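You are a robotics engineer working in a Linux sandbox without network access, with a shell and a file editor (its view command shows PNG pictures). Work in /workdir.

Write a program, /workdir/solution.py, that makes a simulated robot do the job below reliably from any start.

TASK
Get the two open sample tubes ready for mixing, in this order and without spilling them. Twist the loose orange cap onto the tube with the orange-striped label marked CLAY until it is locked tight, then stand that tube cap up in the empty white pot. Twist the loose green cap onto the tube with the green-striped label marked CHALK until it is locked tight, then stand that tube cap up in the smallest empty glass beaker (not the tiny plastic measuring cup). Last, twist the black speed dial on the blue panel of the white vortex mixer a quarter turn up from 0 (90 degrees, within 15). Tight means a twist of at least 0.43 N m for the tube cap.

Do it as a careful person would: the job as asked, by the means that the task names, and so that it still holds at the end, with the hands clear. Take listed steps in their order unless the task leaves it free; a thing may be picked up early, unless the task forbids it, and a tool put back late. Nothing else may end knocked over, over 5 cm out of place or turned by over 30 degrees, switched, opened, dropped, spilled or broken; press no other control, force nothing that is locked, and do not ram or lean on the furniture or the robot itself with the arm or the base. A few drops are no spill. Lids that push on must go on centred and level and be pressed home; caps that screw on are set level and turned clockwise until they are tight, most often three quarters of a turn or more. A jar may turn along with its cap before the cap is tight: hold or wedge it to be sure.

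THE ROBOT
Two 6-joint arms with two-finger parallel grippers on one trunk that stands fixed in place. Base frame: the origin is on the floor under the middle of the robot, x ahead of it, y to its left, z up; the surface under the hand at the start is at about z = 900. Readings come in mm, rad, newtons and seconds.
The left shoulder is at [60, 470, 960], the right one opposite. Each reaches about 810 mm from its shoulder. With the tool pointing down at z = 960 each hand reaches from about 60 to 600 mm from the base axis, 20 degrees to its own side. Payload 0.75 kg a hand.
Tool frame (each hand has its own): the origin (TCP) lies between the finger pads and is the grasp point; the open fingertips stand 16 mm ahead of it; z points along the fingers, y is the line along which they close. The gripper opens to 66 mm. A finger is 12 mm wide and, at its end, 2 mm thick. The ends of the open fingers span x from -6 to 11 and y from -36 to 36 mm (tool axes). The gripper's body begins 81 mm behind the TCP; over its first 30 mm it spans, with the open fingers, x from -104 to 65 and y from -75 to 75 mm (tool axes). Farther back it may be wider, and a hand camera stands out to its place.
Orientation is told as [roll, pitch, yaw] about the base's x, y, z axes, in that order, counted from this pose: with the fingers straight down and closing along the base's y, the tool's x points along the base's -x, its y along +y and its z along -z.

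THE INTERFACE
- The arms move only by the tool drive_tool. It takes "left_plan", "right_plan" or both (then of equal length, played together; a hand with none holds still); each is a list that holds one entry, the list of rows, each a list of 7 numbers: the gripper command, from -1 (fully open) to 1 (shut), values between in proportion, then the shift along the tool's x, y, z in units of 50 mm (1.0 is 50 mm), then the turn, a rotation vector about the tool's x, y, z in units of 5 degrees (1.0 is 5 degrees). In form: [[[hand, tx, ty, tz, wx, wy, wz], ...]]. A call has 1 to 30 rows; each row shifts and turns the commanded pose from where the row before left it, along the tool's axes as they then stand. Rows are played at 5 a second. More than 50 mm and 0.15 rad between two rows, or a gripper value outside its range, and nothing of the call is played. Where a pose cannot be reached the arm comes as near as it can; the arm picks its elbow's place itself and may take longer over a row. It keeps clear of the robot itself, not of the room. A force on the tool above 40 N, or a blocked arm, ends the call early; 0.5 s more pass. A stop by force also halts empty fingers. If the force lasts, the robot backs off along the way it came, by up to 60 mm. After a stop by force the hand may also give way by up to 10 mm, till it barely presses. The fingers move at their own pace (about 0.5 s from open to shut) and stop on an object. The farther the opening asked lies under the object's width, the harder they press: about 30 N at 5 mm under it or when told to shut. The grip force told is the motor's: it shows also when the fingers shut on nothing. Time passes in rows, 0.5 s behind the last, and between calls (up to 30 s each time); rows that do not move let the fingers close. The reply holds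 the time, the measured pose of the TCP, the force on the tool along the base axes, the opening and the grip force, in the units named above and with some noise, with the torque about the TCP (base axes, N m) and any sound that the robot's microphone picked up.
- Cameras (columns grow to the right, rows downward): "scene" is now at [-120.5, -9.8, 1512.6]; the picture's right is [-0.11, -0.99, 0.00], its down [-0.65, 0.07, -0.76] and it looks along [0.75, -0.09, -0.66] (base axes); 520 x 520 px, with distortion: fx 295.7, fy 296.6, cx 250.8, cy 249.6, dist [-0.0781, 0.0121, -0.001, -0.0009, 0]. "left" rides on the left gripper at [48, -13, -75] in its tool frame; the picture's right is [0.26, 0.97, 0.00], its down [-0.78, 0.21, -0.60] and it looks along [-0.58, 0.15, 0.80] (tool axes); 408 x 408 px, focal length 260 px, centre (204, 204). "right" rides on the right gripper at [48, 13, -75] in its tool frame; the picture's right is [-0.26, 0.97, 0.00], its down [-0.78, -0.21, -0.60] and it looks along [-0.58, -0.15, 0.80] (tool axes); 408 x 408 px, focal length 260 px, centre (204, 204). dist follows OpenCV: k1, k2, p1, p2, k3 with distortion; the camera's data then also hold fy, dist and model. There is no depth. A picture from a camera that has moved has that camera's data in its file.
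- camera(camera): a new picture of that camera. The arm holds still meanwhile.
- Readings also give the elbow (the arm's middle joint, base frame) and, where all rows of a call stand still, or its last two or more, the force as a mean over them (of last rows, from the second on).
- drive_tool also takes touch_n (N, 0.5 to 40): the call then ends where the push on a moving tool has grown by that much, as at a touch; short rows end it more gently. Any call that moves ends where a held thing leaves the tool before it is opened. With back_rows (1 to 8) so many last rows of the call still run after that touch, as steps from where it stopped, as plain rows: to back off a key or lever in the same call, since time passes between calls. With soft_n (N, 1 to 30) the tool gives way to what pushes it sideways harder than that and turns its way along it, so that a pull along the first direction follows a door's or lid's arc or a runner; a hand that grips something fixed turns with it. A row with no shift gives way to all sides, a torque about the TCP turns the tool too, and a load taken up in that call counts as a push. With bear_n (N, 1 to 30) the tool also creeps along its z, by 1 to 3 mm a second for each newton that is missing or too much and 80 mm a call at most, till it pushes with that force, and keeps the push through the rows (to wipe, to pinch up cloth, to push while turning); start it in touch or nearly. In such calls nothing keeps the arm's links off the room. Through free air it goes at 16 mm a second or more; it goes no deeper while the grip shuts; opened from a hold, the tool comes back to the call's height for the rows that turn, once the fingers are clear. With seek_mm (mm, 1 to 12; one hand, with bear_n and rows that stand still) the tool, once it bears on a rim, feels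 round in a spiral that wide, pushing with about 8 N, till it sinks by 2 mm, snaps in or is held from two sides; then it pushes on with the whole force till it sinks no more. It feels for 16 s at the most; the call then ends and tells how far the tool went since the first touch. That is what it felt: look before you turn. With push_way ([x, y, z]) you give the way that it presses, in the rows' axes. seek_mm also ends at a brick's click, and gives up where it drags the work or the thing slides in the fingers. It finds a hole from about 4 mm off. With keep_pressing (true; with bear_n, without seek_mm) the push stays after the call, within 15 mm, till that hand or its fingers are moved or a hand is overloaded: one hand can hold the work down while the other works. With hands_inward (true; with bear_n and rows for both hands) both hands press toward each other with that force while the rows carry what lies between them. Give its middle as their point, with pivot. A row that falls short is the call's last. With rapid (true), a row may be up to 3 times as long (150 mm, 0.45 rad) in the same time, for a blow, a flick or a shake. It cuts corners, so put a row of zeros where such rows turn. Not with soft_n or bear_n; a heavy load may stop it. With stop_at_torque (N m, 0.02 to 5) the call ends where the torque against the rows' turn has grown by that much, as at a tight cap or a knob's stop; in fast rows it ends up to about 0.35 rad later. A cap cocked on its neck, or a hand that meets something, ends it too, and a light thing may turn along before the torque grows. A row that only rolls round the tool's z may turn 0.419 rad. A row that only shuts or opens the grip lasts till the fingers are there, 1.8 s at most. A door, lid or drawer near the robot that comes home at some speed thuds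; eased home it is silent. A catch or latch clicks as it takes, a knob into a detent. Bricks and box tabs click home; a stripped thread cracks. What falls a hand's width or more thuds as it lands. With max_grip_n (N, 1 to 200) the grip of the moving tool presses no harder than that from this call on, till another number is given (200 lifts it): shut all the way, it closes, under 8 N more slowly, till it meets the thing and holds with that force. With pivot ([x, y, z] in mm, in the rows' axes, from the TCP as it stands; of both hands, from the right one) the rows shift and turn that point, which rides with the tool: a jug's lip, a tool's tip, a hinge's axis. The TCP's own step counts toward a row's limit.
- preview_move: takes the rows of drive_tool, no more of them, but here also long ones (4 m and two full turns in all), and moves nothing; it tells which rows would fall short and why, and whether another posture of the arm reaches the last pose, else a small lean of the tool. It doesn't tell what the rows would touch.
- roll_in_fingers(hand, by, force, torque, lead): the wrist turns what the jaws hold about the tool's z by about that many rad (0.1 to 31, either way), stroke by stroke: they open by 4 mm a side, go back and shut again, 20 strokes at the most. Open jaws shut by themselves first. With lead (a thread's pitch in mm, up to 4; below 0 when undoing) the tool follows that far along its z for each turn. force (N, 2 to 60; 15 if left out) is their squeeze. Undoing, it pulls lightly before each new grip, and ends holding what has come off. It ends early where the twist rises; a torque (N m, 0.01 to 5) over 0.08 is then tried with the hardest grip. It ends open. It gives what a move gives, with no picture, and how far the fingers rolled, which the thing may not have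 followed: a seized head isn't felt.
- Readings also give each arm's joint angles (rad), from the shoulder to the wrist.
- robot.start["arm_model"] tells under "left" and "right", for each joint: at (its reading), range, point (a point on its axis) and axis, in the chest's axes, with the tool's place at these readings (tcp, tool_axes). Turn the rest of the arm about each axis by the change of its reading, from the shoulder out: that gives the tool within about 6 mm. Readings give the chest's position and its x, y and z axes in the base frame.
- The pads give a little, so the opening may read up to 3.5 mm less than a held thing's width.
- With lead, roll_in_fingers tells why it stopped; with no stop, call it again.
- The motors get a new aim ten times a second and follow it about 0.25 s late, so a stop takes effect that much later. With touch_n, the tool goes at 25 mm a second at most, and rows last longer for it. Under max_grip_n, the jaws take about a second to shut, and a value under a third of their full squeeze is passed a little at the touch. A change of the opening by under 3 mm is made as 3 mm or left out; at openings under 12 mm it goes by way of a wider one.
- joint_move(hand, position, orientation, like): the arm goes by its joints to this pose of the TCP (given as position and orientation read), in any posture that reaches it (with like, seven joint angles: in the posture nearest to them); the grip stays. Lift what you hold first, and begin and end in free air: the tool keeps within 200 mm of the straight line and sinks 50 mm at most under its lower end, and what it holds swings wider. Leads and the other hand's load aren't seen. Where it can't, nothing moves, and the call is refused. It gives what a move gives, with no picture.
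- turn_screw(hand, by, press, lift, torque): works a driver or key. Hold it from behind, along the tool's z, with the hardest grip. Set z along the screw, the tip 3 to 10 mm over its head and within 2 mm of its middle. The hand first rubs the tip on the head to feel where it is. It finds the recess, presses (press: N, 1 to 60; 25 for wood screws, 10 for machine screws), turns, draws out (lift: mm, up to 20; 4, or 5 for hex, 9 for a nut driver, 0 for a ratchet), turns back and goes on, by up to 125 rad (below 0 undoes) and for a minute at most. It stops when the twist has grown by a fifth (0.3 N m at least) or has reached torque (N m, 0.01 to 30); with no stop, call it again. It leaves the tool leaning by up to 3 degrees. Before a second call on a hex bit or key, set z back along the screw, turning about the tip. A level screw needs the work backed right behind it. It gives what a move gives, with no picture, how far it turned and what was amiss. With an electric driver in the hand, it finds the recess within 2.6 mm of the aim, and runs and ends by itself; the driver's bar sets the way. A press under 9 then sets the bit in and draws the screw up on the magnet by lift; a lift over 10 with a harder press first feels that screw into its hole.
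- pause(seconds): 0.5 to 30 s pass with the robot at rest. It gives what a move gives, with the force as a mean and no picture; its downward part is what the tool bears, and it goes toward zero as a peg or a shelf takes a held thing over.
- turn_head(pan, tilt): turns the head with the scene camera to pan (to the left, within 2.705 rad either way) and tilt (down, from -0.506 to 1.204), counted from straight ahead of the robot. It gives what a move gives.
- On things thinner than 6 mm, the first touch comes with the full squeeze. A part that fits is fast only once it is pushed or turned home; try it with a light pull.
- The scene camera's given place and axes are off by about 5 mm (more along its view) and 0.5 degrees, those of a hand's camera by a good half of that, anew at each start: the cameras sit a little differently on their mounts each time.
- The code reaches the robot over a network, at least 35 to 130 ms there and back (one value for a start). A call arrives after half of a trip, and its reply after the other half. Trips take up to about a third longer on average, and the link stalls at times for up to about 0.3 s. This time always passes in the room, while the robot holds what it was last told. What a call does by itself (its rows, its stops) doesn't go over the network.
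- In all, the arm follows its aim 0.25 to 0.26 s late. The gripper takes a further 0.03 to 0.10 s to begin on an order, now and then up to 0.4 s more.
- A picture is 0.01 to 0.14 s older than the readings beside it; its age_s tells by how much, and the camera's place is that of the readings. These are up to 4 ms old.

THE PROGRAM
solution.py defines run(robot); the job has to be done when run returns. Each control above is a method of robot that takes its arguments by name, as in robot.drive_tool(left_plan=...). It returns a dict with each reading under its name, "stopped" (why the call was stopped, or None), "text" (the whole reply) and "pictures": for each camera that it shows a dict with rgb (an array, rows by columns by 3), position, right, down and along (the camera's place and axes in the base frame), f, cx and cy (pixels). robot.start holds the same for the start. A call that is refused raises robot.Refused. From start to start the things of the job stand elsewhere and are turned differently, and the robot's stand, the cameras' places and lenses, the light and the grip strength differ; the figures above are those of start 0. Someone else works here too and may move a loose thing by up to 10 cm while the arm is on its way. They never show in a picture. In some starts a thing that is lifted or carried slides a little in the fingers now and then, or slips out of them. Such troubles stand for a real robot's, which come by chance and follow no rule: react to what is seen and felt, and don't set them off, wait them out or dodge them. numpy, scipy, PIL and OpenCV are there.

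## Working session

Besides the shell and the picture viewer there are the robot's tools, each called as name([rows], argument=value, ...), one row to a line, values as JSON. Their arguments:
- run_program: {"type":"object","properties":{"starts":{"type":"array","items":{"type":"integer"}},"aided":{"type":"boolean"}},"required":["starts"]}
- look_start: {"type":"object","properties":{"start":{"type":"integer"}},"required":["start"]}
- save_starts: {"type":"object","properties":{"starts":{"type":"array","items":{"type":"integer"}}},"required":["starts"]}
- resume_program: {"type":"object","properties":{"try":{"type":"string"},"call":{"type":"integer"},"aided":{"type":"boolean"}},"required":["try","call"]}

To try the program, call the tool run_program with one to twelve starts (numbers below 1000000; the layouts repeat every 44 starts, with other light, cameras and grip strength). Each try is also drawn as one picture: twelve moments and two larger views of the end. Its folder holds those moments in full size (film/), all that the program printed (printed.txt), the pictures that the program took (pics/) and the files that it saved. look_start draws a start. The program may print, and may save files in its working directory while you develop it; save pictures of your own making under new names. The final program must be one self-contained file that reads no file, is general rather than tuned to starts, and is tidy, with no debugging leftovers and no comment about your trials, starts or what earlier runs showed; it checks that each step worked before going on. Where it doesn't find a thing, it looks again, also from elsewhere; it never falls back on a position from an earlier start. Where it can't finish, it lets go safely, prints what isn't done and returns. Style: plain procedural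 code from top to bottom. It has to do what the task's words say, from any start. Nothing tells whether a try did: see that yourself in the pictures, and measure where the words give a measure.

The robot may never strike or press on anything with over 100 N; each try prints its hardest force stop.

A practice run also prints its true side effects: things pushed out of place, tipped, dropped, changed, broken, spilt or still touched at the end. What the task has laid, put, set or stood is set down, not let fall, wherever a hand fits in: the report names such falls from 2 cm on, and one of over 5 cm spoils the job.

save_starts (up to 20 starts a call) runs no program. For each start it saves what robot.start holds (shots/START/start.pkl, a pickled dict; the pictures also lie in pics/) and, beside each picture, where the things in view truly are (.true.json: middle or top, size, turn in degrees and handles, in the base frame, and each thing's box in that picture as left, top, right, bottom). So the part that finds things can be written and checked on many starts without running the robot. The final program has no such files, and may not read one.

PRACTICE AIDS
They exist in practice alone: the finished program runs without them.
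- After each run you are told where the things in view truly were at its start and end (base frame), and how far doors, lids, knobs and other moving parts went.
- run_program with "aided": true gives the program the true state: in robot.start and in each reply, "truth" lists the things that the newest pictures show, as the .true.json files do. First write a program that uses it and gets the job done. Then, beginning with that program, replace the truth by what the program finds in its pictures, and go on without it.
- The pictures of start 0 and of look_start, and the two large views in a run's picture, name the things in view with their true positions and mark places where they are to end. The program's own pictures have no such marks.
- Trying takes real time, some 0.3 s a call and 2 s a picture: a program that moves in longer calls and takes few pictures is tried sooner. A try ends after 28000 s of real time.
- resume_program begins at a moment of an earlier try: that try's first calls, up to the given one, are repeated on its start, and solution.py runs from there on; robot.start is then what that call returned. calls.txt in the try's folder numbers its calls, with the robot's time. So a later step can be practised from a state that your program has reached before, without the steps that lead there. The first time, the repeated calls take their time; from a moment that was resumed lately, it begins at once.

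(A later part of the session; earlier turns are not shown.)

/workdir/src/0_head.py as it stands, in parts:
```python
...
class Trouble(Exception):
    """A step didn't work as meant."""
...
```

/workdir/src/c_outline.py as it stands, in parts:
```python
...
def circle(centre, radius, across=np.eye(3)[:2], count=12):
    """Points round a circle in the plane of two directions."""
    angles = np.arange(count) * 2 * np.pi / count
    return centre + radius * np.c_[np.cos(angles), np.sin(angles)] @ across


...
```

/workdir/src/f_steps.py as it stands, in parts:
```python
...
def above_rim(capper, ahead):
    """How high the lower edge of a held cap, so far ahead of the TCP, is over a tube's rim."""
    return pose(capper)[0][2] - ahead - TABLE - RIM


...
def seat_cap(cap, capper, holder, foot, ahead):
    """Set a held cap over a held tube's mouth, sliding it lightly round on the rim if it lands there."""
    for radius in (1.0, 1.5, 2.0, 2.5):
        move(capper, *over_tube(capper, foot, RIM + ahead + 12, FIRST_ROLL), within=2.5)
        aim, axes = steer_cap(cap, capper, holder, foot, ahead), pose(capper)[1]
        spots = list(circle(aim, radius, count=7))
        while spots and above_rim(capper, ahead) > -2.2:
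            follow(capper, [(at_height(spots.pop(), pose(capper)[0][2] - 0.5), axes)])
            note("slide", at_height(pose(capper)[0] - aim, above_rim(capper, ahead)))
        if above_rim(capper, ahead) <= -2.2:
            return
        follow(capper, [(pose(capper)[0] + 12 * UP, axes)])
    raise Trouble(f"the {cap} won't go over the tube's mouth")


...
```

```bash
cd /workdir; cat src/d_survey.py src/e_plan.py; cat exp/dev.py; cat tools/mk.sh tools/sum.sh tools/lg.sh
```

```text
# ---------------------------------------------------------------- surveying the bench

CELL = 5.0
GRID = np.stack(np.meshgrid(np.arange(100, 900, CELL), np.arange(-800, 800, CELL), [TABLE], indexing="ij"), -1)[:, :, 0]


def disc(radius):
    return cv2.getStructuringElement(cv2.MORPH_ELLIPSE, (2 * radius + 1,) * 2)


def bare_table(view):
    """Mask of the pixels that show the bare table top."""
    ahead = np.round(project(view, GRID[50:100, 100:220].reshape(-1, 3)))
    colours = cv2.GaussianBlur(view["colours"], (0, 0), 0.9)
    detail = (colours - cv2.GaussianBlur(view["colours"], (0, 0), 2.0)).mean(2)
    rough = np.sqrt(cv2.GaussianBlur(detail ** 2, (0, 0), 1.2))
    usual = np.median(sample(colours, ahead), 0)
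    plain = ((rough < 0.003 + 2 * np.median(sample(rough, ahead)))
             & (abs((colours - usual).mean(2)) < 0.35) & (np.ptp(colours - usual, axis=2) < 0.08))
    plain = cv2.morphologyEx(plain.astype(np.uint8), cv2.MORPH_OPEN, disc(2))
    labels = cv2.connectedComponents(plain, connectivity=4)[1].astype(np.float32)
    bare = (labels == np.bincount(sample(labels, ahead).astype(int))[1:].argmax() + 1).astype(np.float32)
    return cv2.dilate(bare, disc(2))


def silhouette(view, name, margin):
    """Mask of the pixels that a thing covers, with a margin in mm."""
    radius, height = SIZES[form(name)]
    foot = state["places"][name]
    hull = project(view, np.vstack([circle(foot, radius + margin), circle(foot + height * UP, radius + margin)]))
    return cv2.fillConvexPoly(np.zeros(view["grey"].shape, np.uint8), cv2.convexHull(hull.astype(np.int32)), 1) > 0


def leads_in(view, kind, around=np.array([500.0, 0, TABLE]), reach=560):
    """The places within reach where a picture best shows a kind of thing, with their scores."""
    feet = around + np.stack(np.meshgrid(np.arange(-reach, reach, 4.0), np.arange(-reach, reach, 2.5), [0]), -1).reshape(-1, 3)
    feet = feet[(feet[:, 0] > state["edge"]) & (np.minimum(span("left", feet.T), span("right", feet.T)) < 800)]
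    feet = feet[sample(view["open"], project(view, feet + 10 * UP)) > 0.5]
    hue = hues(view)
    if kind in PATTERNS:
        middle = cv2.dilate(painted(hue, PATTERNS[kind][0][0]), disc(2))
        feet = feet[sample(middle, project(view, feet + PATTERNS[kind][0][1].mean(0))) > 0.3]
        return peaks(resemblance(view, hue, kind, feet), feet, 40, 3) if len(feet) else []
    pale = cv2.GaussianBlur(hue[..., 0], (0, 0), 1.5)
    feet = feet[sample(pale, project(view, feet + 15 * UP)) > -0.55]
    shape = SHAPES["distant " + kind if view["dist"] is not None else kind]
    detail, width = (relief(view, 0.6), 1.1) if view["dist"] is not None else (relief(view, 1.3), 2.2)
    scores = [evidence(view, detail, width, shape, part, 0 * part + UP) for part in np.array_split(feet, 40)]
    return peaks(np.concatenate(scores), feet, 40, 8)


def warmth(view, foot):
    """Above 0 for the orange stripe and brown clay in a tube, below 0 for the green stripe and white chalk."""
    redness = cv2.GaussianBlur(hues(view)[..., 1], (0, 0), 0.9)
    around = np.median(sample(redness, project(view, circle(foot + 10 * UP, 28))))
    label = np.vstack([circle(foot + height * UP, 13.7, count=48) for height in range(40, 80, 2)])
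    bottom = np.vstack([circle(foot + height * UP, radius) for height in (3, 8, 13) for radius in (3, 6, 9)])
    label, bottom = (sample(redness, project(view, points)) - around for points in (label, bottom))
    return np.clip(label.max() + label.min(), -0.1, 0.1) + np.clip(2.5 * np.median(bottom), -0.05, 0.1)


def lidded(view, kind, foot):
    """Whether a tube or beaker has something coloured or dark in place of an open mouth."""
    brightness, *tint = np.median(sample(hues(view), project(view, circle(foot + (SIZES[kind][1] - 8) * UP, 8))), 0)
    return np.linalg.norm(tint) > 0.25 or (kind == "beaker" and brightness < -0.6)


def inspect(place, side=1):
    """A slanting picture of a place on the table, from the nearer hand and from one side or the other."""
    hand = min(HANDS, key=lambda h: span(h, place))
    veer = side * (0.3 if hand == "left" else -0.3)
    if span(hand, place) > 520 or (side < 0 and span(hand, place) > 450):
        axes = tool_axes(outward(hand, place) + veer, 0.6, np.pi)
        point = at_height(place, 1125) - max(165, span(hand, place) - 560) * unit(at_height(axes[:, 2], 0))
    else:
        axes = tool_axes(outward(hand, place), np.pi / 2, 0 if side > 0 else 0.8)
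        point = at_height(place, 1125) + np.clip(span(hand, place) - 200, 40, 130) * axes[:, 0]
    park(other(hand))
    go_to(hand, point, axes)
    view = look(hand)
    rise(hand)
    return view


def confirm(kind, lead, side):
    """Look closely at a lead; gives the thing's place and warmth, or None if it is something else."""
    view = inspect(lead, side)
    if kind in PATTERNS:
        score, foot = (leads_in(view, kind, lead, 45) or [(0, lead)])[0]
    else:
        score, foot, _ = fit_shape(view, kind, lead, 26)
    note("confirm", kind, score, foot, warmth(view, foot))
    if score < SURE["pattern" if kind in PATTERNS else kind] or (kind in ("tube", "beaker") and lidded(view, kind, foot)):
        return None
    return at_height(foot, TABLE), warmth(view, foot)


def find(kind, missing, scene):
    """Find the missing things of a kind: follow up the scene picture's leads, then search the bench."""
    def count_near(place, places):
        return sum(np.linalg.norm(place - each) < 32 for each in places)

    found, tried, taken = [], [], list(state["places"].values())
    for lookout in [None] + LOOKOUTS:
        if len(found) == len(missing):
            break
        view = scene if lookout is None else inspect(np.array(lookout))
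        for score, lead in leads_in(view, kind)[:5]:
            if len(found) == len(missing) or score < 0.27 or count_near(lead, taken) or count_near(lead, tried) > 1:
                continue
            note("lead", kind, score, lead)
            if kind.endswith("cap") and score > 0.6:
                thing = fit_shape(view, "cap", lead, 6, rise=0.3, lean=0.003)[1], 0
            else:
                thing = confirm(kind, lead, -1 if count_near(lead, tried) else 1)
            tried.append(lead)
            if thing and not count_near(thing[0], taken):
                found.append(thing)
                taken.append(thing[0])
    if len(found) < len(missing):
        raise Trouble("can't find the " + " and the ".join(missing))
    if len(found) > 1 and abs(found[0][1] - found[1][1]) < 0.1:
        found = [(place, warm + (confirm(kind, place, -1) or (place, 0))[1]) for place, warm in found]
    for name, (place, _) in zip(missing, sorted(found, key=lambda thing: -thing[1])):
        state["places"][name] = place


def map_clutter(view, bare):
    """Points that fill what else may stand on the table, as high as the scene picture allows."""
    hidden = (bare < 0.5).astype(np.uint8)
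    for name in state["places"]:
        if name != "dial":
            hidden[silhouette(view, name, 18)] = 0
    hidden = cv2.morphologyEx(hidden, cv2.MORPH_OPEN, disc(3)).astype(np.float32)
    columns, points = GRID[::2, ::2].reshape(-1, 3), []
    columns = columns[columns[:, 0] > state["edge"] + 20]
    for height in range(0, 105, 10):
        columns = columns[sample(hidden, project(view, columns + height * UP)) > 0.5]
        points.append(columns + height * UP)
    return np.vstack(points)


def survey(names=THINGS):
    """Park the hands, bring the places of things up to date and map the clutter."""
    park(*HANDS)
    pictures = [call("camera", camera="scene")["pictures"]["scene"] for _ in range(2)]
    scene = view_of(dict(pictures[0], rgb=np.mean([picture["rgb"] for picture in pictures], 0)))
    bare, detail = bare_table(scene), relief(scene, 0.9)
    state["edge"] = GRID[np.argmax(sample(bare, project(scene, GRID[:, 100:220])).mean(1) > 0.5), 0, 0]
    wanted = [name for name in names if name not in state["done"]]
    for name in wanted:
        if name in state["places"] and name in state["looks"]:
            area = silhouette(scene, name, 3)
            note("same", name, np.corrcoef(detail[area], state["looks"][name][area])[0, 1])
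            if np.corrcoef(detail[area], state["looks"][name][area])[0, 1] < 0.6:
                del state["places"][name]
    kinds = {name: "tube" if form(name) == "tube" else name for name in wanted if name not in state["places"]}
    for kind in dict.fromkeys(kinds.values()):
        find(kind, [name for name in kinds if kinds[name] == kind], scene)
    state["looks"] = {name: detail for name in wanted if name != "dial"}
    state["clutter"] = cKDTree(map_clutter(scene, bare))
    park(*HANDS)
    note("survey", scene)


SURE = {"tube": 0.34, "rim": 0.2, "cap from below": 0.25, "capped tube": 0.26, "cap": 0.55, "pot": 0.5, "rim of pot": 0.4,
        "beaker": 0.34, "rim of beaker": 0.25, "dial": 0.45, "pattern": 0.4}
LOOKOUTS = [(x, y, TABLE) for y in (-300, -100, 100, 300) for x in (640, 430)]
# ---------------------------------------------------------------- planning
# A stance is (hand, veer, dip, roll): the tool heads `veer` off the line from its shoulder.
# A route is a list of poses (point, axes) joined by straight lines.

ENOUGH_ROOM = 22.0
HOPELESS = 100.0
GRASPS = {"cap": (6.5, 12), "tube": (92, 0), "capped tube": (107.5, 3)}    # height, distance ahead of the TCP
HOLD_HEIGHT, HOLD_DIP = 68.0, 0.08
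VEERS = (0.3, -0.3, 0.55, -0.55, 0.8, -0.8)
FINE_VEERS = (0.3, -0.3, 0.2, -0.2, 0.4, -0.4, 0.1, -0.1, 0.5, -0.5, 0.65, -0.65, 0.8, -0.8)
ROLLS = tuple(sorted(np.arange(-2.75, 2.8, 0.25), key=abs))


def axes_at(stance, point):
    hand, veer, dip, roll = stance
    return tool_axes(outward(hand, point) + veer, dip, roll)


def grasp_pose(name, stance, place, back=0.0, lift=0.0):
    """The pose that grasps a thing at a place, drawn back along the tool or lifted."""
    height, ahead = GRASPS[form(name)]
    axes = axes_at(stance, place)
    return place + (height + lift) * UP - (ahead + back) * axes[:, 2], axes


def reach_route(name, stance, place):
    """The two poses to look at a thing from, and the grasp."""
    if stance[2] < 1.5:
        return [grasp_pose(name, stance, place, back) for back in (150, 70, 0)]
    drawn_in = place + unit(at_height(SHOULDER[stance[0]] - place, 0)) * max(0, span(stance[0], place) - 505)
    return [grasp_pose(name, stance, drawn_in, 115), grasp_pose(name, stance, place, 30), grasp_pose(name, stance, place)]


def hold_pose(stance, place, back=0.0, lift=0.0):
    axes = axes_at(stance, place)
    return place + (HOLD_HEIGHT + lift) * UP - back * unit(at_height(axes[:, 2], 0)), axes


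def watch_pose(hand, place):
    """The pose from which a hand sees a tube past the cap that it holds."""
    axes = tool_axes(outward(hand, place), 1.1)
    return at_height(place, 1110) - 75 * unit(at_height(axes[:, 2], 0)), axes


def deliver_route(tube, stance, vessel, place):
    """From where the hand looks at a vessel, over its mouth, down into it and back along the tool."""
    above = grasp_pose(tube, stance, place, lift=SIZES[vessel][1] + 16)
    before = above[0] - 65 * unit(at_height(above[1][:, 2], 0)), above[1]
    return [before, above, grasp_pose(tube, stance, place, lift=4), grasp_pose(tube, stance, place, 45, 10)]


def thing_balls(name, foot):
    """Balls that enclose a standing thing."""
    radius, height = SIZES[form(name)]
    heights = np.linspace(height - 0.8 * radius, min(height - 0.8 * radius, radius), 5)
    return np.c_[foot + np.outer(heights, UP), [1.1 * radius] * 5]


def things_but(*names):
    return np.vstack([thing_balls(name, foot) for name, foot in state["places"].items() if name not in names + ("dial",)])


def room(hand, route, obstacles, load=None, bare=True):
    """Least margin in mm that an arm keeps along a route: to things, to the table and to its own limits.

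    An empty hand comes down onto the route from high up."""
    q, least, balls = None, ENOUGH_ROOM, []
    for point, axes in route:
        last, q = q, inverse(hand, point, axes, q)
        if q is None or (last is not None and abs(q - last).max() > 1.3):
            return -ENOUGH_ROOM
        wrist = point - HAND_LENGTH * axes[:, 2] - shoulder(hand)
        wrist_bend = np.sign(q[4]) * (q[4] - np.array([0, state["errors"][hand]["joints"][4]]))
        least = min(least, 1.7 * (598 - np.linalg.norm(wrist)), (np.hypot(*wrist[:2]) - 130) / 3,
                    150 * min(leeway(hand, q), wrist_bend.min() - 0.05))
        if load:
            height, ahead = GRASPS[form(load)]
            balls.append(np.vstack([arm_balls(hand, q), thing_balls(load, point + ahead * axes[:, 2] - height * UP)]))
        else:
            balls += [arm_balls(hand, posture) for posture in ([lifted(hand, q), q] if last is None else [q])]
    bodies = np.array(balls)[:, :len(BODY_BALLS)]
    least = min(least, (bodies[..., 2] - bodies[..., 3]).min() - TABLE + 14)
    balls = np.vstack([np.linspace(a, b, int(abs(a - b).max() / 20) + 2).reshape(-1, 4) for a, b in zip(balls, balls[1:])])
    balls = balls[balls[:, 2] - balls[:, 3] < (obstacles[:, 2] + obstacles[:, 3]).max() + ENOUGH_ROOM]
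    if least < 0 or not len(balls):
        return least
    apart = cdist(balls[:, :3], obstacles[:, :3]) - obstacles[:, 3] - balls[:, 3:]
    clutter = (state["clutter"].query(balls[:, :3], distance_upper_bound=60)[0] - balls[:, 3]).min() if bare else np.inf
    return min(least, apart.min(), clutter + 10 if clutter > 0 else 10 + 0.3 * clutter)


def cramp(*margins):
    """The cost of working with so little room."""
    return (ENOUGH_ROOM - min(margins)) ** 2 / 20 + HOPELESS * (min(margins) < 0)


def cheapest(options, cost, enough=0.5):
    """The cheapest of some options, listed by preference, and its cost."""
    best = (None, np.inf)
    for rank, option in enumerate(options):
        if best[1] < 0.1 * rank + enough:
            break
        best = min(best, (option, cost(option) + 0.1 * rank), key=lambda pair: pair[1])
    return best


def plan_shift(name, spot):
    """The best stance for carrying a thing low over the table to a spot, and its cost."""
    ends, others = (state["places"][name], spot), things_but(name)

    def cost(stance):
        total = cramp(room(stance[0], [grasp_pose(name, stance, end, lift=18) for end in ends], others, name))
        for end in ends:
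            if total < HOPELESS:
                total = max(total, cramp(room(stance[0], reach_route(name, stance, end), others)))
        return total

    dips = (1.25, 1.0) if form(name) == "cap" else (0.9, 0.7, 0.5)
    return cheapest([(hand, veer, dip, np.pi) for dip in dips for hand in HANDS for veer in VEERS
                     if max(span(hand, end) for end in ends) < 585 + 200 * np.cos(dip)], cost)


def plan_fetch(cap, place, capper, others):
    """The best stance for taking a cap from straight above, and its cost."""
    stances = [(capper, 0.0, np.pi / 2, roll) for roll in ROLLS if span(capper, place) < 570]
    return cheapest(stances, lambda stance: cramp(room(capper, reach_route(cap, stance, place), others)))


def plan_hold(tube, cap, spot, capper):
    """The best stance for holding a tube at a spot while the other hand twists, and its cost."""
    holder, others, watching = other(capper), things_but(tube, cap), inverse(capper, *watch_pose(capper, spot))
    if span(capper, spot) > 505 or span(holder, spot) > 780 or watching is None:
        return None, np.inf
    twisting = min(room(capper, [(spot + height * UP, axes_at((capper, 0, np.pi / 2, roll), spot)) for height in (150, 116)], others)
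                   for roll in (-1.6, -0.8, 0, 0.8))
    others = np.vstack([others, arm_balls(capper, watching)])
    return cheapest([(holder, veer, HOLD_DIP, 0.0) for veer in (0.0,) + VEERS],
                    lambda stance: cramp(twisting, room(holder, [hold_pose(stance, spot, 65, 12), hold_pose(stance, spot, -14)], others)))


def free_spots(name):
    """Spots on the bare table where a thing could be put, nearest first."""
    spots = np.array([[x, y, TABLE] for x in np.arange(state["edge"] + 55, 600, 25) for y in range(-350, 351, 25)])
    others = things_but(name)
    apart = (cdist(spots[:, :2], others[:, :2]) - others[:, 3]).min(1)
    spots = spots[(apart > 55) & (state["clutter"].query(spots)[0] > 45)]
    return spots[np.argsort(np.linalg.norm(spots - state["places"][name], axis=1))]


def plan_cap(tube, cap, capper):
    """How a hand best gets the cap: (cost, stance for fetching it, or else a spot and stance to carry it to first)."""
    if tube in state["capped"]:
        return 0, None, None
    place, others = state["places"][cap], things_but(cap)
    fetch, cost = plan_fetch(cap, place, capper, others)
    best = cost, fetch, None
    for spot in free_spots(cap):
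        cost = 7 + np.linalg.norm(spot - place) / 60
        if cost > min(best[0], 12 + np.linalg.norm(place - SHOULDER[capper]) / 60):
            break
        cost += 2 * plan_fetch(cap, spot, capper, others)[1]
        if cost < min(best[0], 20):
            shift, shifting = plan_shift(cap, spot)
            best = min(best, (cost + shifting, None, (cap, shift, spot)), key=lambda plan: plan[0])
    return best


def plan_capping(tube, cap):
    """The cheapest way to cap a tube: (a thing to carry elsewhere first or None, holding stance, fetching stance)."""
    place, best = state["places"][tube], (HOPELESS,)
    caps = {capper: plan_cap(tube, cap, capper) for capper in HANDS}
    for spot in [place] + list(free_spots(tube)):
        moving = 0 if spot is place else 10 + np.linalg.norm(spot - place) / 40
        for capper, (fetching, fetch, errand) in caps.items():
            cost = moving + min(fetching, 40 if moving else np.inf)
            if cost < best[0]:
                hold, holding = plan_hold(tube, cap, spot, capper)
                cost += holding * (2 if moving else 1)
            if cost < best[0] and moving:
                shift, shifting = plan_shift(tube, spot)
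                cost, errand = cost + shifting, (tube, shift, spot)
            if cost < best[0]:
                best = cost, errand, hold, fetch
    note("plan", best)
    if best[0] >= HOPELESS:
        raise Trouble(f"there is no room to cap the {tube}")
    return best[1:]


def plan_carry(tube, spot, vessel, put):
    """The best stance for taking a capped tube from a spot to a vessel and the height to carry it at, and their cost."""
    target, around, others = state["places"][vessel], things_but(tube), things_but(tube, vessel)

    def cost(option):
        take, lift = option
        total = cramp(room(put[0], reach_route(tube, take, spot), around))
        carry = [grasp_pose(tube, take, spot), grasp_pose(tube, take, spot, lift=lift),
                 grasp_pose(tube, put, target, lift=lift), deliver_route(tube, put, vessel, target)[1]]
        return total if total >= HOPELESS else total + cramp(room(put[0], carry, others, tube))

    return cheapest([((put[0], veer, *put[2:]), lift) for lift in (SIZES[vessel][1] + 16, 135)
                     for veer in VEERS if veer * put[1] > 0], cost)


def plan_delivery(tube, vessel):
    """The cheapest way to a vessel: (a carry to a nearer spot first or None, taking stance, lift, putting stance)."""
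    place, others, puts = state["places"][tube], things_but(tube, vessel), []
    for dip, hand, veer in product((0.7, 0.62, 0.55, 0.47, 0.4, 0.34, 0.28, 0.22), HANDS, FINE_VEERS):
        route = deliver_route(tube, (hand, veer, dip, np.pi), vessel, state["places"][vessel])
        cost = cramp(room(hand, route[:3], others, tube), room(hand, route[:1:-1], others))
        puts.append((cost + 4 * (0.7 - dip) + abs(abs(veer) - 0.3), (hand, veer, dip, np.pi)))
    best = (HOPELESS,)
    for spot in [place] + list(free_spots(tube)[::3]):
        moving = 0 if spot is place else 10 + np.linalg.norm(spot - place) / 40
        for putting, put in sorted(puts)[:6 if moving else None]:
            cost, errand = moving + putting, None
            if cost + 0.3 < best[0]:
                (take, lift), carrying = plan_carry(tube, spot, vessel, put)
                cost += carrying
                if cost < best[0] and moving:
                    shift, shifting = plan_shift(tube, spot)
                    cost, errand = cost + shifting, (tube, shift, spot)
                if cost < best[0]:
                    best = cost, errand, take, lift, put
    note("plan", best)
    if best[0] >= HOPELESS:
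        raise Trouble(f"there is no way to bring the {tube} to the {vessel}")
    return best[1:]


def dial_pose(stance, place, back=0.0, angle=0.0):
    """The pose that grasps the dial and has turned it by an angle; veer and dip count from its axis."""
    _, veer, dip, roll = stance
    axes = turn(PANEL[2], angle) @ tool_axes(veer, DIAL_DIP + dip, roll)
    return place + DIAL_HEIGHT * UP + 4 * PANEL[2] - (10 + back) * axes[:, 2], axes


def dial_route(stance, place, angle):
    """The two poses to look at the dial from, the grasp, the turn and the way back."""
    return ([dial_pose(stance, place, back) for back in (120, 45, 0)]
            + [dial_pose(stance, place, 0, share * angle) for share in (0.35, 0.7, 1.05)] + [dial_pose(stance, place, 45, angle)])


def plan_dial(angle):
    """The best stance for turning the dial by an angle or, where room is short, by a part of it; and that part."""
    place, others = state["places"]["dial"], things_but()
    best = (HOPELESS,)
    for strokes, veer, dip in sorted(product((1, 2, 3), np.arange(-4, 5) / 10, np.arange(-3, 4) / 10), key=np.linalg.norm):
        cost = 25 * np.hypot(veer, dip) + 5 * (strokes - 1)
        if cost < best[0]:
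            # Off the dial's axis, both fingertips have to stay equally far from the panel.
            stances = [(hand, veer, dip, 2.35 + roll) for roll in ROLLS for hand in HANDS
                       if abs(tool_axes(veer, DIAL_DIP + dip, 2.35 + roll)[:, 1] @ PANEL[2]) < 0.09]
            stance, turning = cheapest(stances, lambda s: cramp(room(s[0], dial_route(s, place, angle / strokes), others, bare=False)))
            best = min(best, (cost + turning, stance, angle / strokes), key=lambda plan: plan[0])
    note("plan", best)
    if best[0] >= HOPELESS:
        raise Trouble("there is no way to reach the dial")
    return best[1:]
import os, traceback
_run, _n = run, [0]
def _fmt(x):
    if isinstance(x, dict): return ''
    if isinstance(x, np.ndarray): return np.array2string(x, precision=3 if abs(x).max() <= 1 else 1, suppress_small=True, separator=',', max_line_width=999).replace(' ', '').replace('\n', '')
    if isinstance(x, (float, np.floating)): return '%.2f' % x
    if isinstance(x, (tuple, list)): return '(' + ' '.join(map(_fmt, x)) + ')'
    return str(x)[:90]
_views = []
def note(kind, *a):
    tag = ''
    views = [x for x in a if isinstance(x, dict)]
    if views:
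        v = views[0]; _n[0] += 1; tag = '#%d' % _n[0]
        im = np.clip(np.exp(v['colours']) - 12, 0, 255).astype(np.uint8)[..., ::-1].copy()
        _views.append((_n[0], kind, [x for x in a if not isinstance(x, dict)], dict({k: x for k, x in v.items() if k not in ('colours', 'grey', 'open')}, rgb=im[..., ::-1].copy(), open=v['open'].astype(np.uint8)), {k: x for k, x in state['reading'].items() if k not in ('pictures', 'text')}))
        if kind == 'measure':
            for p in outline(v, SHAPES[a[0]], a[3][None], a[4][None]).reshape(-1, 2)[::2]:
                if 0 <= p[0] < 407 and 0 <= p[1] < 407: im[int(round(p[1])), int(round(p[0]))] = (0, 0, 255)
        if kind == 'survey':
            for nm, p in state['places'].items(): cv2.drawMarker(im, tuple(int(x) for x in project(v, p)), (0, 0, 255), 0, 6)
            a = [nm[:5] + _fmt(np.round(p[:2])) for nm, p in state['places'].items()]
        os.makedirs('dbg', exist_ok=True); cv2.imwrite('dbg/%d.png' % _n[0], im)
    with open('dbg.txt', 'a') as f: f.write('%d/%.0f %s%s %s\n' % (state['robot'].count, state['reading']['clock'], kind, tag, ' '.join(map(_fmt, a))))
class Counter:
    def __init__(s, r): s.r, s.start, s.Refused, s.count, s.log = r, r.start, r.Refused, 0, []
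    def __getattr__(s, n):
        def f(**k):
            r = getattr(s.r, n)(**k); s.count += 1
            s.log.append((n, k, {a: b for a, b in r.items() if a != 'pictures'}))
            if n != 'camera':
                x = [l for l in r['text'].split('\n') if l and not l.startswith(('left_', 'right_', 'chest', 'head', 'clock')) and 'joints allow' not in l and not l.startswith('stops so far')]
                if x or r['stopped']: note('reply', n, r['stopped'], *x)
            return r
        return f
def attempt(step, *arguments):
    if step not in (stand_clear, rise):
        note('STEP', step.__name__, arguments)
        pickle.dump({k: v for k, v in state.items() if k not in ('robot', 'reading')}, open('state_%d.pkl' % state['robot'].count, 'wb'))
    try:
        step(*arguments); return True
    except (Trouble, state['robot'].Refused) as trouble:
        note('TROUBLE', step.__name__, str(trouble)); print(step.__name__, str(trouble)[:150]); return False
_follow, _moves = follow, []
def follow(hand, poses, **o):
    q0, w0, p0 = joints(hand), state['way'][hand].copy(), pose(hand)
    r = _follow(hand, poses, **o)
    _moves.append((state['robot'].count, hand, p0, poses[-1], pose(hand), w0, state['way'][hand].copy(), q0, len(poses), r))
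    return r
def run(robot):
    c = Counter(robot)
    try: _run(c)
    except Exception: note('CRASH'); print(traceback.format_exc()[-900:])
    finally: pickle.dump(_views, open('views.pkl', 'wb')); pickle.dump(_moves, open('moves.pkl', 'wb')); pickle.dump(c.log, open('log.pkl', 'wb'))
#!/bin/bash
# mk.sh exp/dev.py : dev build (all parts + harness + experiment); mk.sh : plain build (notes still in)
cd /workdir
(for f in src/[0-9a-z]_*.py; do cat $f; [ $f != src/z_run.py ] && echo && echo; done) > solution.py
if [ -n "$1" ]; then (echo; echo "import pickle"; cat "$@") >> solution.py; fi
python3 -m py_compile solution.py && echo built
#!/bin/bash
# sum.sh 039 : one compact digest per start
for d in /workdir/runs/$1_start*; do echo "== $(basename $d)"; grep -E "TROUBLE|CRASH| tight | run | swing |standing|pointer|reply .*(force|blocked|left the|thud|crack)" $d/dbg.txt | sed -E 's/stopped in row ([0-9]+) \(([a-z]+) hand\): the torque gr[a-z ;]*/T\1 /' | cut -c1-${W:-110}; echo "slides $(grep -c ' slide ' $d/dbg.txt) steers $(grep -c ' steer ' $d/dbg.txt)"; done
#!/bin/bash
# lg.sh run from to : compact log
awk -F/ -v a=${2:-0} -v b=${3:-99999} '$1>=a && $1<=b' /workdir/runs/$1/dbg.txt | grep -v -E " (reply [a-z_]* None stops so far|same .* (1.00|0.9[0-9])$|lead |plan |carried )" | sed -E 's/(measure#[0-9]+ .* [0-9.-]+ \[[^]]*\] \[[^]]*\]) \[[^]]*\]$/\1/; s/,(1\.|0\.99[0-9]*)\]/]/; s/stopped in row ([0-9]+) \(([a-z]+) hand\): the torque grew[^)]*$/torque stop \1/' | cut -c1-${W:-150}
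```

```bash
cd /workdir; grep -n "STEP" runs/039_start2237/dbg.txt; W=170 tools/lg.sh 039_start2237 0 99999 | grep -n -E "grip|steer|slide|run |TROUBLE|cap from below| rim " | head -90; cat tools/capz.py
```

```text
1:3/3 STEP calibrate ()
40:43/98 STEP screw_on (CLAY tube orange cap)
148:189/321 STEP screw_on (CLAY tube orange cap)
179:239/402 STEP stand_in (CLAY tube pot)
212:289/484 STEP screw_on (CHALK tube green cap)
263:380/632 STEP stand_in (CHALK tube beaker)
280:413/681 STEP set_dial ()
286:421/695 STEP set_dial ()
294:434/724 STEP set_dial ()
302:447/753 STEP set_dial ()
310:460/782 STEP set_dial ()
52:76/181 grip CLAY tube right 26.50
58:97/210 grip orange cap right 34.30
61:106/226 grip CLAY tube 24.10
62:110/234 measure#48 rim  0.57 [363.9,-227.7,900.] [-0.007,0.008]
63:110/234 measure#49 cap from below  0.60 [366.1,-228.8,1022.9] [0.01,0.017]
64:111/236 steer [-3.,1.9,-7.] [0.4,0.1,6.2] [-0.6,-1.4,110.]
65:112/236 measure#50 rim  0.59 [366.3,-225.4,900.1] [-0.028,-0.017]
66:112/236 measure#51 cap from below  0.54 [363.5,-228.2,1016.2] [0.004,0.016]
67:113/238 steer [-0.4,1.,-3.7] [0.4,-0.8,5.7] [-0.6,-1.7,110.1]
68:114/238 measure#52 rim  0.61 [365.3,-225.8,900.] [-0.015,-0.013]
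69:114/238 measure#53 cap from below  0.51 [364.5,-228.,1015.6] [0.002,0.022]
70:115/240 steer [-0.7,0.7,-8.7] [1.,-0.4,5.5] [-0.,-1.8,110.]
71:116/241 slide [-0.2,-0.9,5.5]
72:117/242 slide [-0.2,-0.9,5.6]
73:118/242 slide [-0.2,-0.8,5.6]
74:119/243 slide [-0.2,-0.6,5.6]
75:120/244 slide [-0.2,-0.4,5.7]
76:121/245 slide [0.2,0.1,5.7]
77:122/246 slide [0.4,0.7,5.4]
78:126/248 measure#54 rim  0.61 [364.2,-227.6,900.1] [-0.009,-0.002]
79:126/248 measure#55 cap from below  0.55 [364.9,-231.,1019.9] [0.002,0.015]
80:127/250 steer [-1.7,3.2,-3.9] [1.4,-0.7,9.3] [-0.5,-2.3,110.1]
81:128/250 measure#56 rim  0.65 [364.4,-227.8,900.1] [-0.012,0.001]
82:128/250 measure#57 cap from below  0.57 [364.6,-228.3,1019.2] [-0.022,-0.001]
83:129/252 steer [-1.6,0.6,-6.8] [0.3,-0.4,5.8] [-0.7,-2.2,110.1]
84:130/252 measure#58 rim  0.62 [364.3,-227.5,900.1] [-0.012,-0.003]
85:130/252 measure#59 cap from below  0.52 [364.4,-227.4,1015.7] [-0.01,0.025]
86:131/254 steer [-1.4,-0.5,-8.8] [0.3,0.1,5.3] [-0.7,-2.4,110.1]
87:132/255 slide [-0.2,-0.2,5.4]
88:133/256 slide [-0.8,-0.5,5.6]
89:134/256 slide [-0.9,-0.9,5.5]
90:135/257 slide [-0.9,-1.,5.4]
91:136/258 slide [0.5,-0.3,5.4]
92:137/259 slide [0.9,0.2,5.4]
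93:138/260 slide [1.,0.5,5.3]
94:143/263 measure#60 rim  0.58 [364.4,-229.1,900.] [-0.015,0.01]
95:143/263 measure#61 cap from below  0.55 [364.7,-230.9,1021.1] [0.011,0.021]
96:144/265 steer [-2.,2.8,-5.1] [0.4,0.2,6.3] [-1.,-2.5,110.]
97:145/265 measure#62 rim  0.62 [364.1,-229.2,900.] [-0.013,0.01]
98:145/265 measure#63 cap from below  0.54 [363.8,-226.8,1016.1] [-0.009,0.024]
99:146/267 steer [-1.1,-1.3,-3.8] [0.6,1.2,5.9] [-1.,-2.6,110.]
100:147/267 measure#64 rim  0.61 [363.6,-229.2,899.9] [-0.01,0.008]
101:147/267 measure#65 cap from below  0.54 [363.4,-226.8,1015.7] [-0.013,0.024]
102:148/269 steer [-0.9,-1.5,-8.9] [-0.3,0.4,5.8] [-1.2,-2.8,109.9]
103:149/270 slide [-0.5,0.1,5.8]
104:150/270 slide [-0.7,-1.3,5.7]
105:151/271 slide [-1.3,-2.5,5.6]
106:152/272 slide [-1.2,-2.3,5.]
107:153/273 slide [0.8,-1.6,4.9]
108:154/274 slide [1.9,-1.,4.9]
109:155/274 slide [2.7,-0.7,4.8]
110:159/277 measure#66 rim  0.54 [363.5,-228.1,900.] [-0.002,0.004]
111:159/277 measure#67 cap from below  0.53 [365.6,-227.7,1021.9] [0.015,0.007]
112:160/279 steer [-2.3,0.,-5.9] [1.,0.2,7.8] [-0.4,-2.1,110.]
113:161/279 measure#68 rim  0.63 [366.8,-226.1,899.9] [-0.031,-0.012]
114:161/279 measure#69 cap from below  0.52 [364.5,-227.9,1017.8] [0.008,0.004]
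115:162/281 steer [-1.1,0.4,-5.3] [0.4,-0.5,5.7] [-0.3,-1.9,109.9]
116:163/281 measure#70 rim  0.60 [365.4,-229.1,899.9] [-0.018,0.015]
117:163/281 measure#71 cap from below  0.52 [364.5,-228.,1015.7] [0.001,-0.005]
118:164/283 steer [-1.1,0.5,-8.7] [0.2,-0.9,5.7] [-0.4,-1.9,109.9]
119:165/284 slide [0.1,-0.7,5.3]
120:166/284 slide [-0.6,-1.1,5.4]
121:167/285 slide [-1.4,-2.,5.]
122:168/286 slide [-0.9,-1.5,4.9]
123:169/287 slide [-0.3,-0.6,5.1]
124:170/288 slide [0.9,0.5,5.1]
125:171/288 slide [2.9,1.7,4.3]
128:186/316 TROUBLE screw_on the orange cap won't go over the tube's mouth
134:201/335 grip orange cap right 34.30
137:210/352 grip CLAY tube 24.10
138:214/359 measure#78 rim  0.58 [364.6,-228.5,900.2] [0.006,0.004]
139:214/359 measure#79 cap from below  0.57 [362.3,-227.3,1021.6] [0.01,0.005]
140:215/361 steer [2.9,-0.8,-5.6] [-0.8,-0.2,7.1] [0.8,-1.4,110.2]
141:216/361 measure#80 rim  0.60 [367.1,-226.9,900.2] [-0.014,-0.01]
142:216/361 measure#81 cap from below  0.58 [364.6,-228.5,1017.1] [0.005,0.006]
143:217/363 steer [0.9,0.5,-4.6] [0.5,-0.2,1.4] [1.1,-1.3,110.2]
144:218/363 measure#82 rim  0.61 [364.3,-228.2,900.2] [0.012,-0.001]
145:218/363 measure#83 cap from below  0.53 [365.9,-228.,1011.4] [0.003,0.009]
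146:219/365 steer [-0.3,-0.3,-4.4] [0.3,0.4,-3.4] [1.2,-1.6,110.2]
148:220/371 run torque stop 27
157:249/418 grip CLAY tube right 33.70
165:274/458 grip CLAY tube right 33.70
166:278/466 measure#93 rim of pot  0.87 [746.2,-198.,900.3] [-0.002,-0.003]
175:298/498 grip CHALK tube right 26.50
181:319/531 grip green cap left 34.30
187:340/560 grip green cap right 34.30
190:349/576 grip CHALK tube 24.10
191:353/583 measure#105 rim  0.62 [441.2,-149.2,900.1] [-0.017,0.002]
192:353/583 measure#106 cap from below  0.69 [441.2,-149.1,1021.3] [-0.009,-0.008]
193:354/585 steer [-2.,0.,-5.4] [0.1,0.,6.2] [-1.3,-1.1,110.]
from vw import *
S.note=lambda *a:None
import collections
out=collections.defaultdict(list)
for run in sorted(glob.glob('/workdir/runs/039_*')+glob.glob('/workdir/runs/036_*')):
    L=pickle.load(open(run+'/log.pkl','rb')); r=run.split('/')[-1]
    cnt={int(l.split('#')[1].split()[0]):int(l.split('/')[0]) for l in open(run+'/dbg.txt') if 'measure#' in l}
    res=[]
    for _,n,a,v,rd in views(r,('measure',),'cap from below'):
        guess=a[4]
        if guess[2]<1015: continue
        tr=[t for t in L[cnt[n]-1][2]['truth'] if t['name']=='tube cap' and np.hypot(*(t['centre'][:2]-guess[:2]))<30]
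        sc,f,ax=S.fit_shape(v,'cap from below',guess,8,rise=5)
        res.append('%.0f:%+.1f/%+.1f'%(guess[2]-1010,f[2]-guess[2],tr[0]['centre'][2]-6-guess[2]))
    print(r[-4:],' '.join(res))
```

```bash
cd /workdir; python3 - <<'E'
p='src/f_steps.py'
s=open(p).read()
old="""        spots = list(circle(aim, radius, count=7))
        while spots and above_rim(capper, ahead) > -2.2:
"""
new="""        if above_rim(capper, ahead) > 3:
            raise Trouble(f"the {cap} has slid in the fingers")
        spots = list(circle(aim, radius, count=7))
        while spots and above_rim(capper, ahead) > -2.2:
"""
assert old in s
open(p,'w').write(s.replace(old,new))
E
grep -h " steer " runs/039_*/dbg.txt runs/036_*/dbg.txt | awk 'NR%3==0{print $4}' | tr '\n' ' '; tools/mk.sh exp/dev.py
```

```text
[0.,0.4,-2.2] [0.7,0.8,-5.7] [-0.24,0.264,-0.701] [-0.5,-0.3,-2.] [0.4,0.1,-2.2] [-0.565,0.273,0.324] [0.3,-0.4,-5.2] [1.,-0.4,5.5] [0.3,0.1,5.3] [-0.3,0.4,5.8] [0.2,-0.9,5.7] [0.3,0.4,-3.4] [0.1,0.,-1.1] [0.1,0.5,-1.5] [0.1,-1.1,-1.5] [-0.354,0.708,0.433] [-0.5,-0.1,-5.] [-0.262,-0.834,0.367] [0.4,-0.5,-3.6] [-0.155,-0.163,0.946] [-0.036,0.608,-0.407] [-0.763,0.462,0.56] [0.404,0.246,-0.934] [-0.1,-0.1,-1.8] [-0.1,-0.2,-2.9] [-0.6,-1.4,0.1] [0.3,0.2,-1.5] [-0.8,0.3,-1.] [-0.2,0.3,-1.4] built
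```

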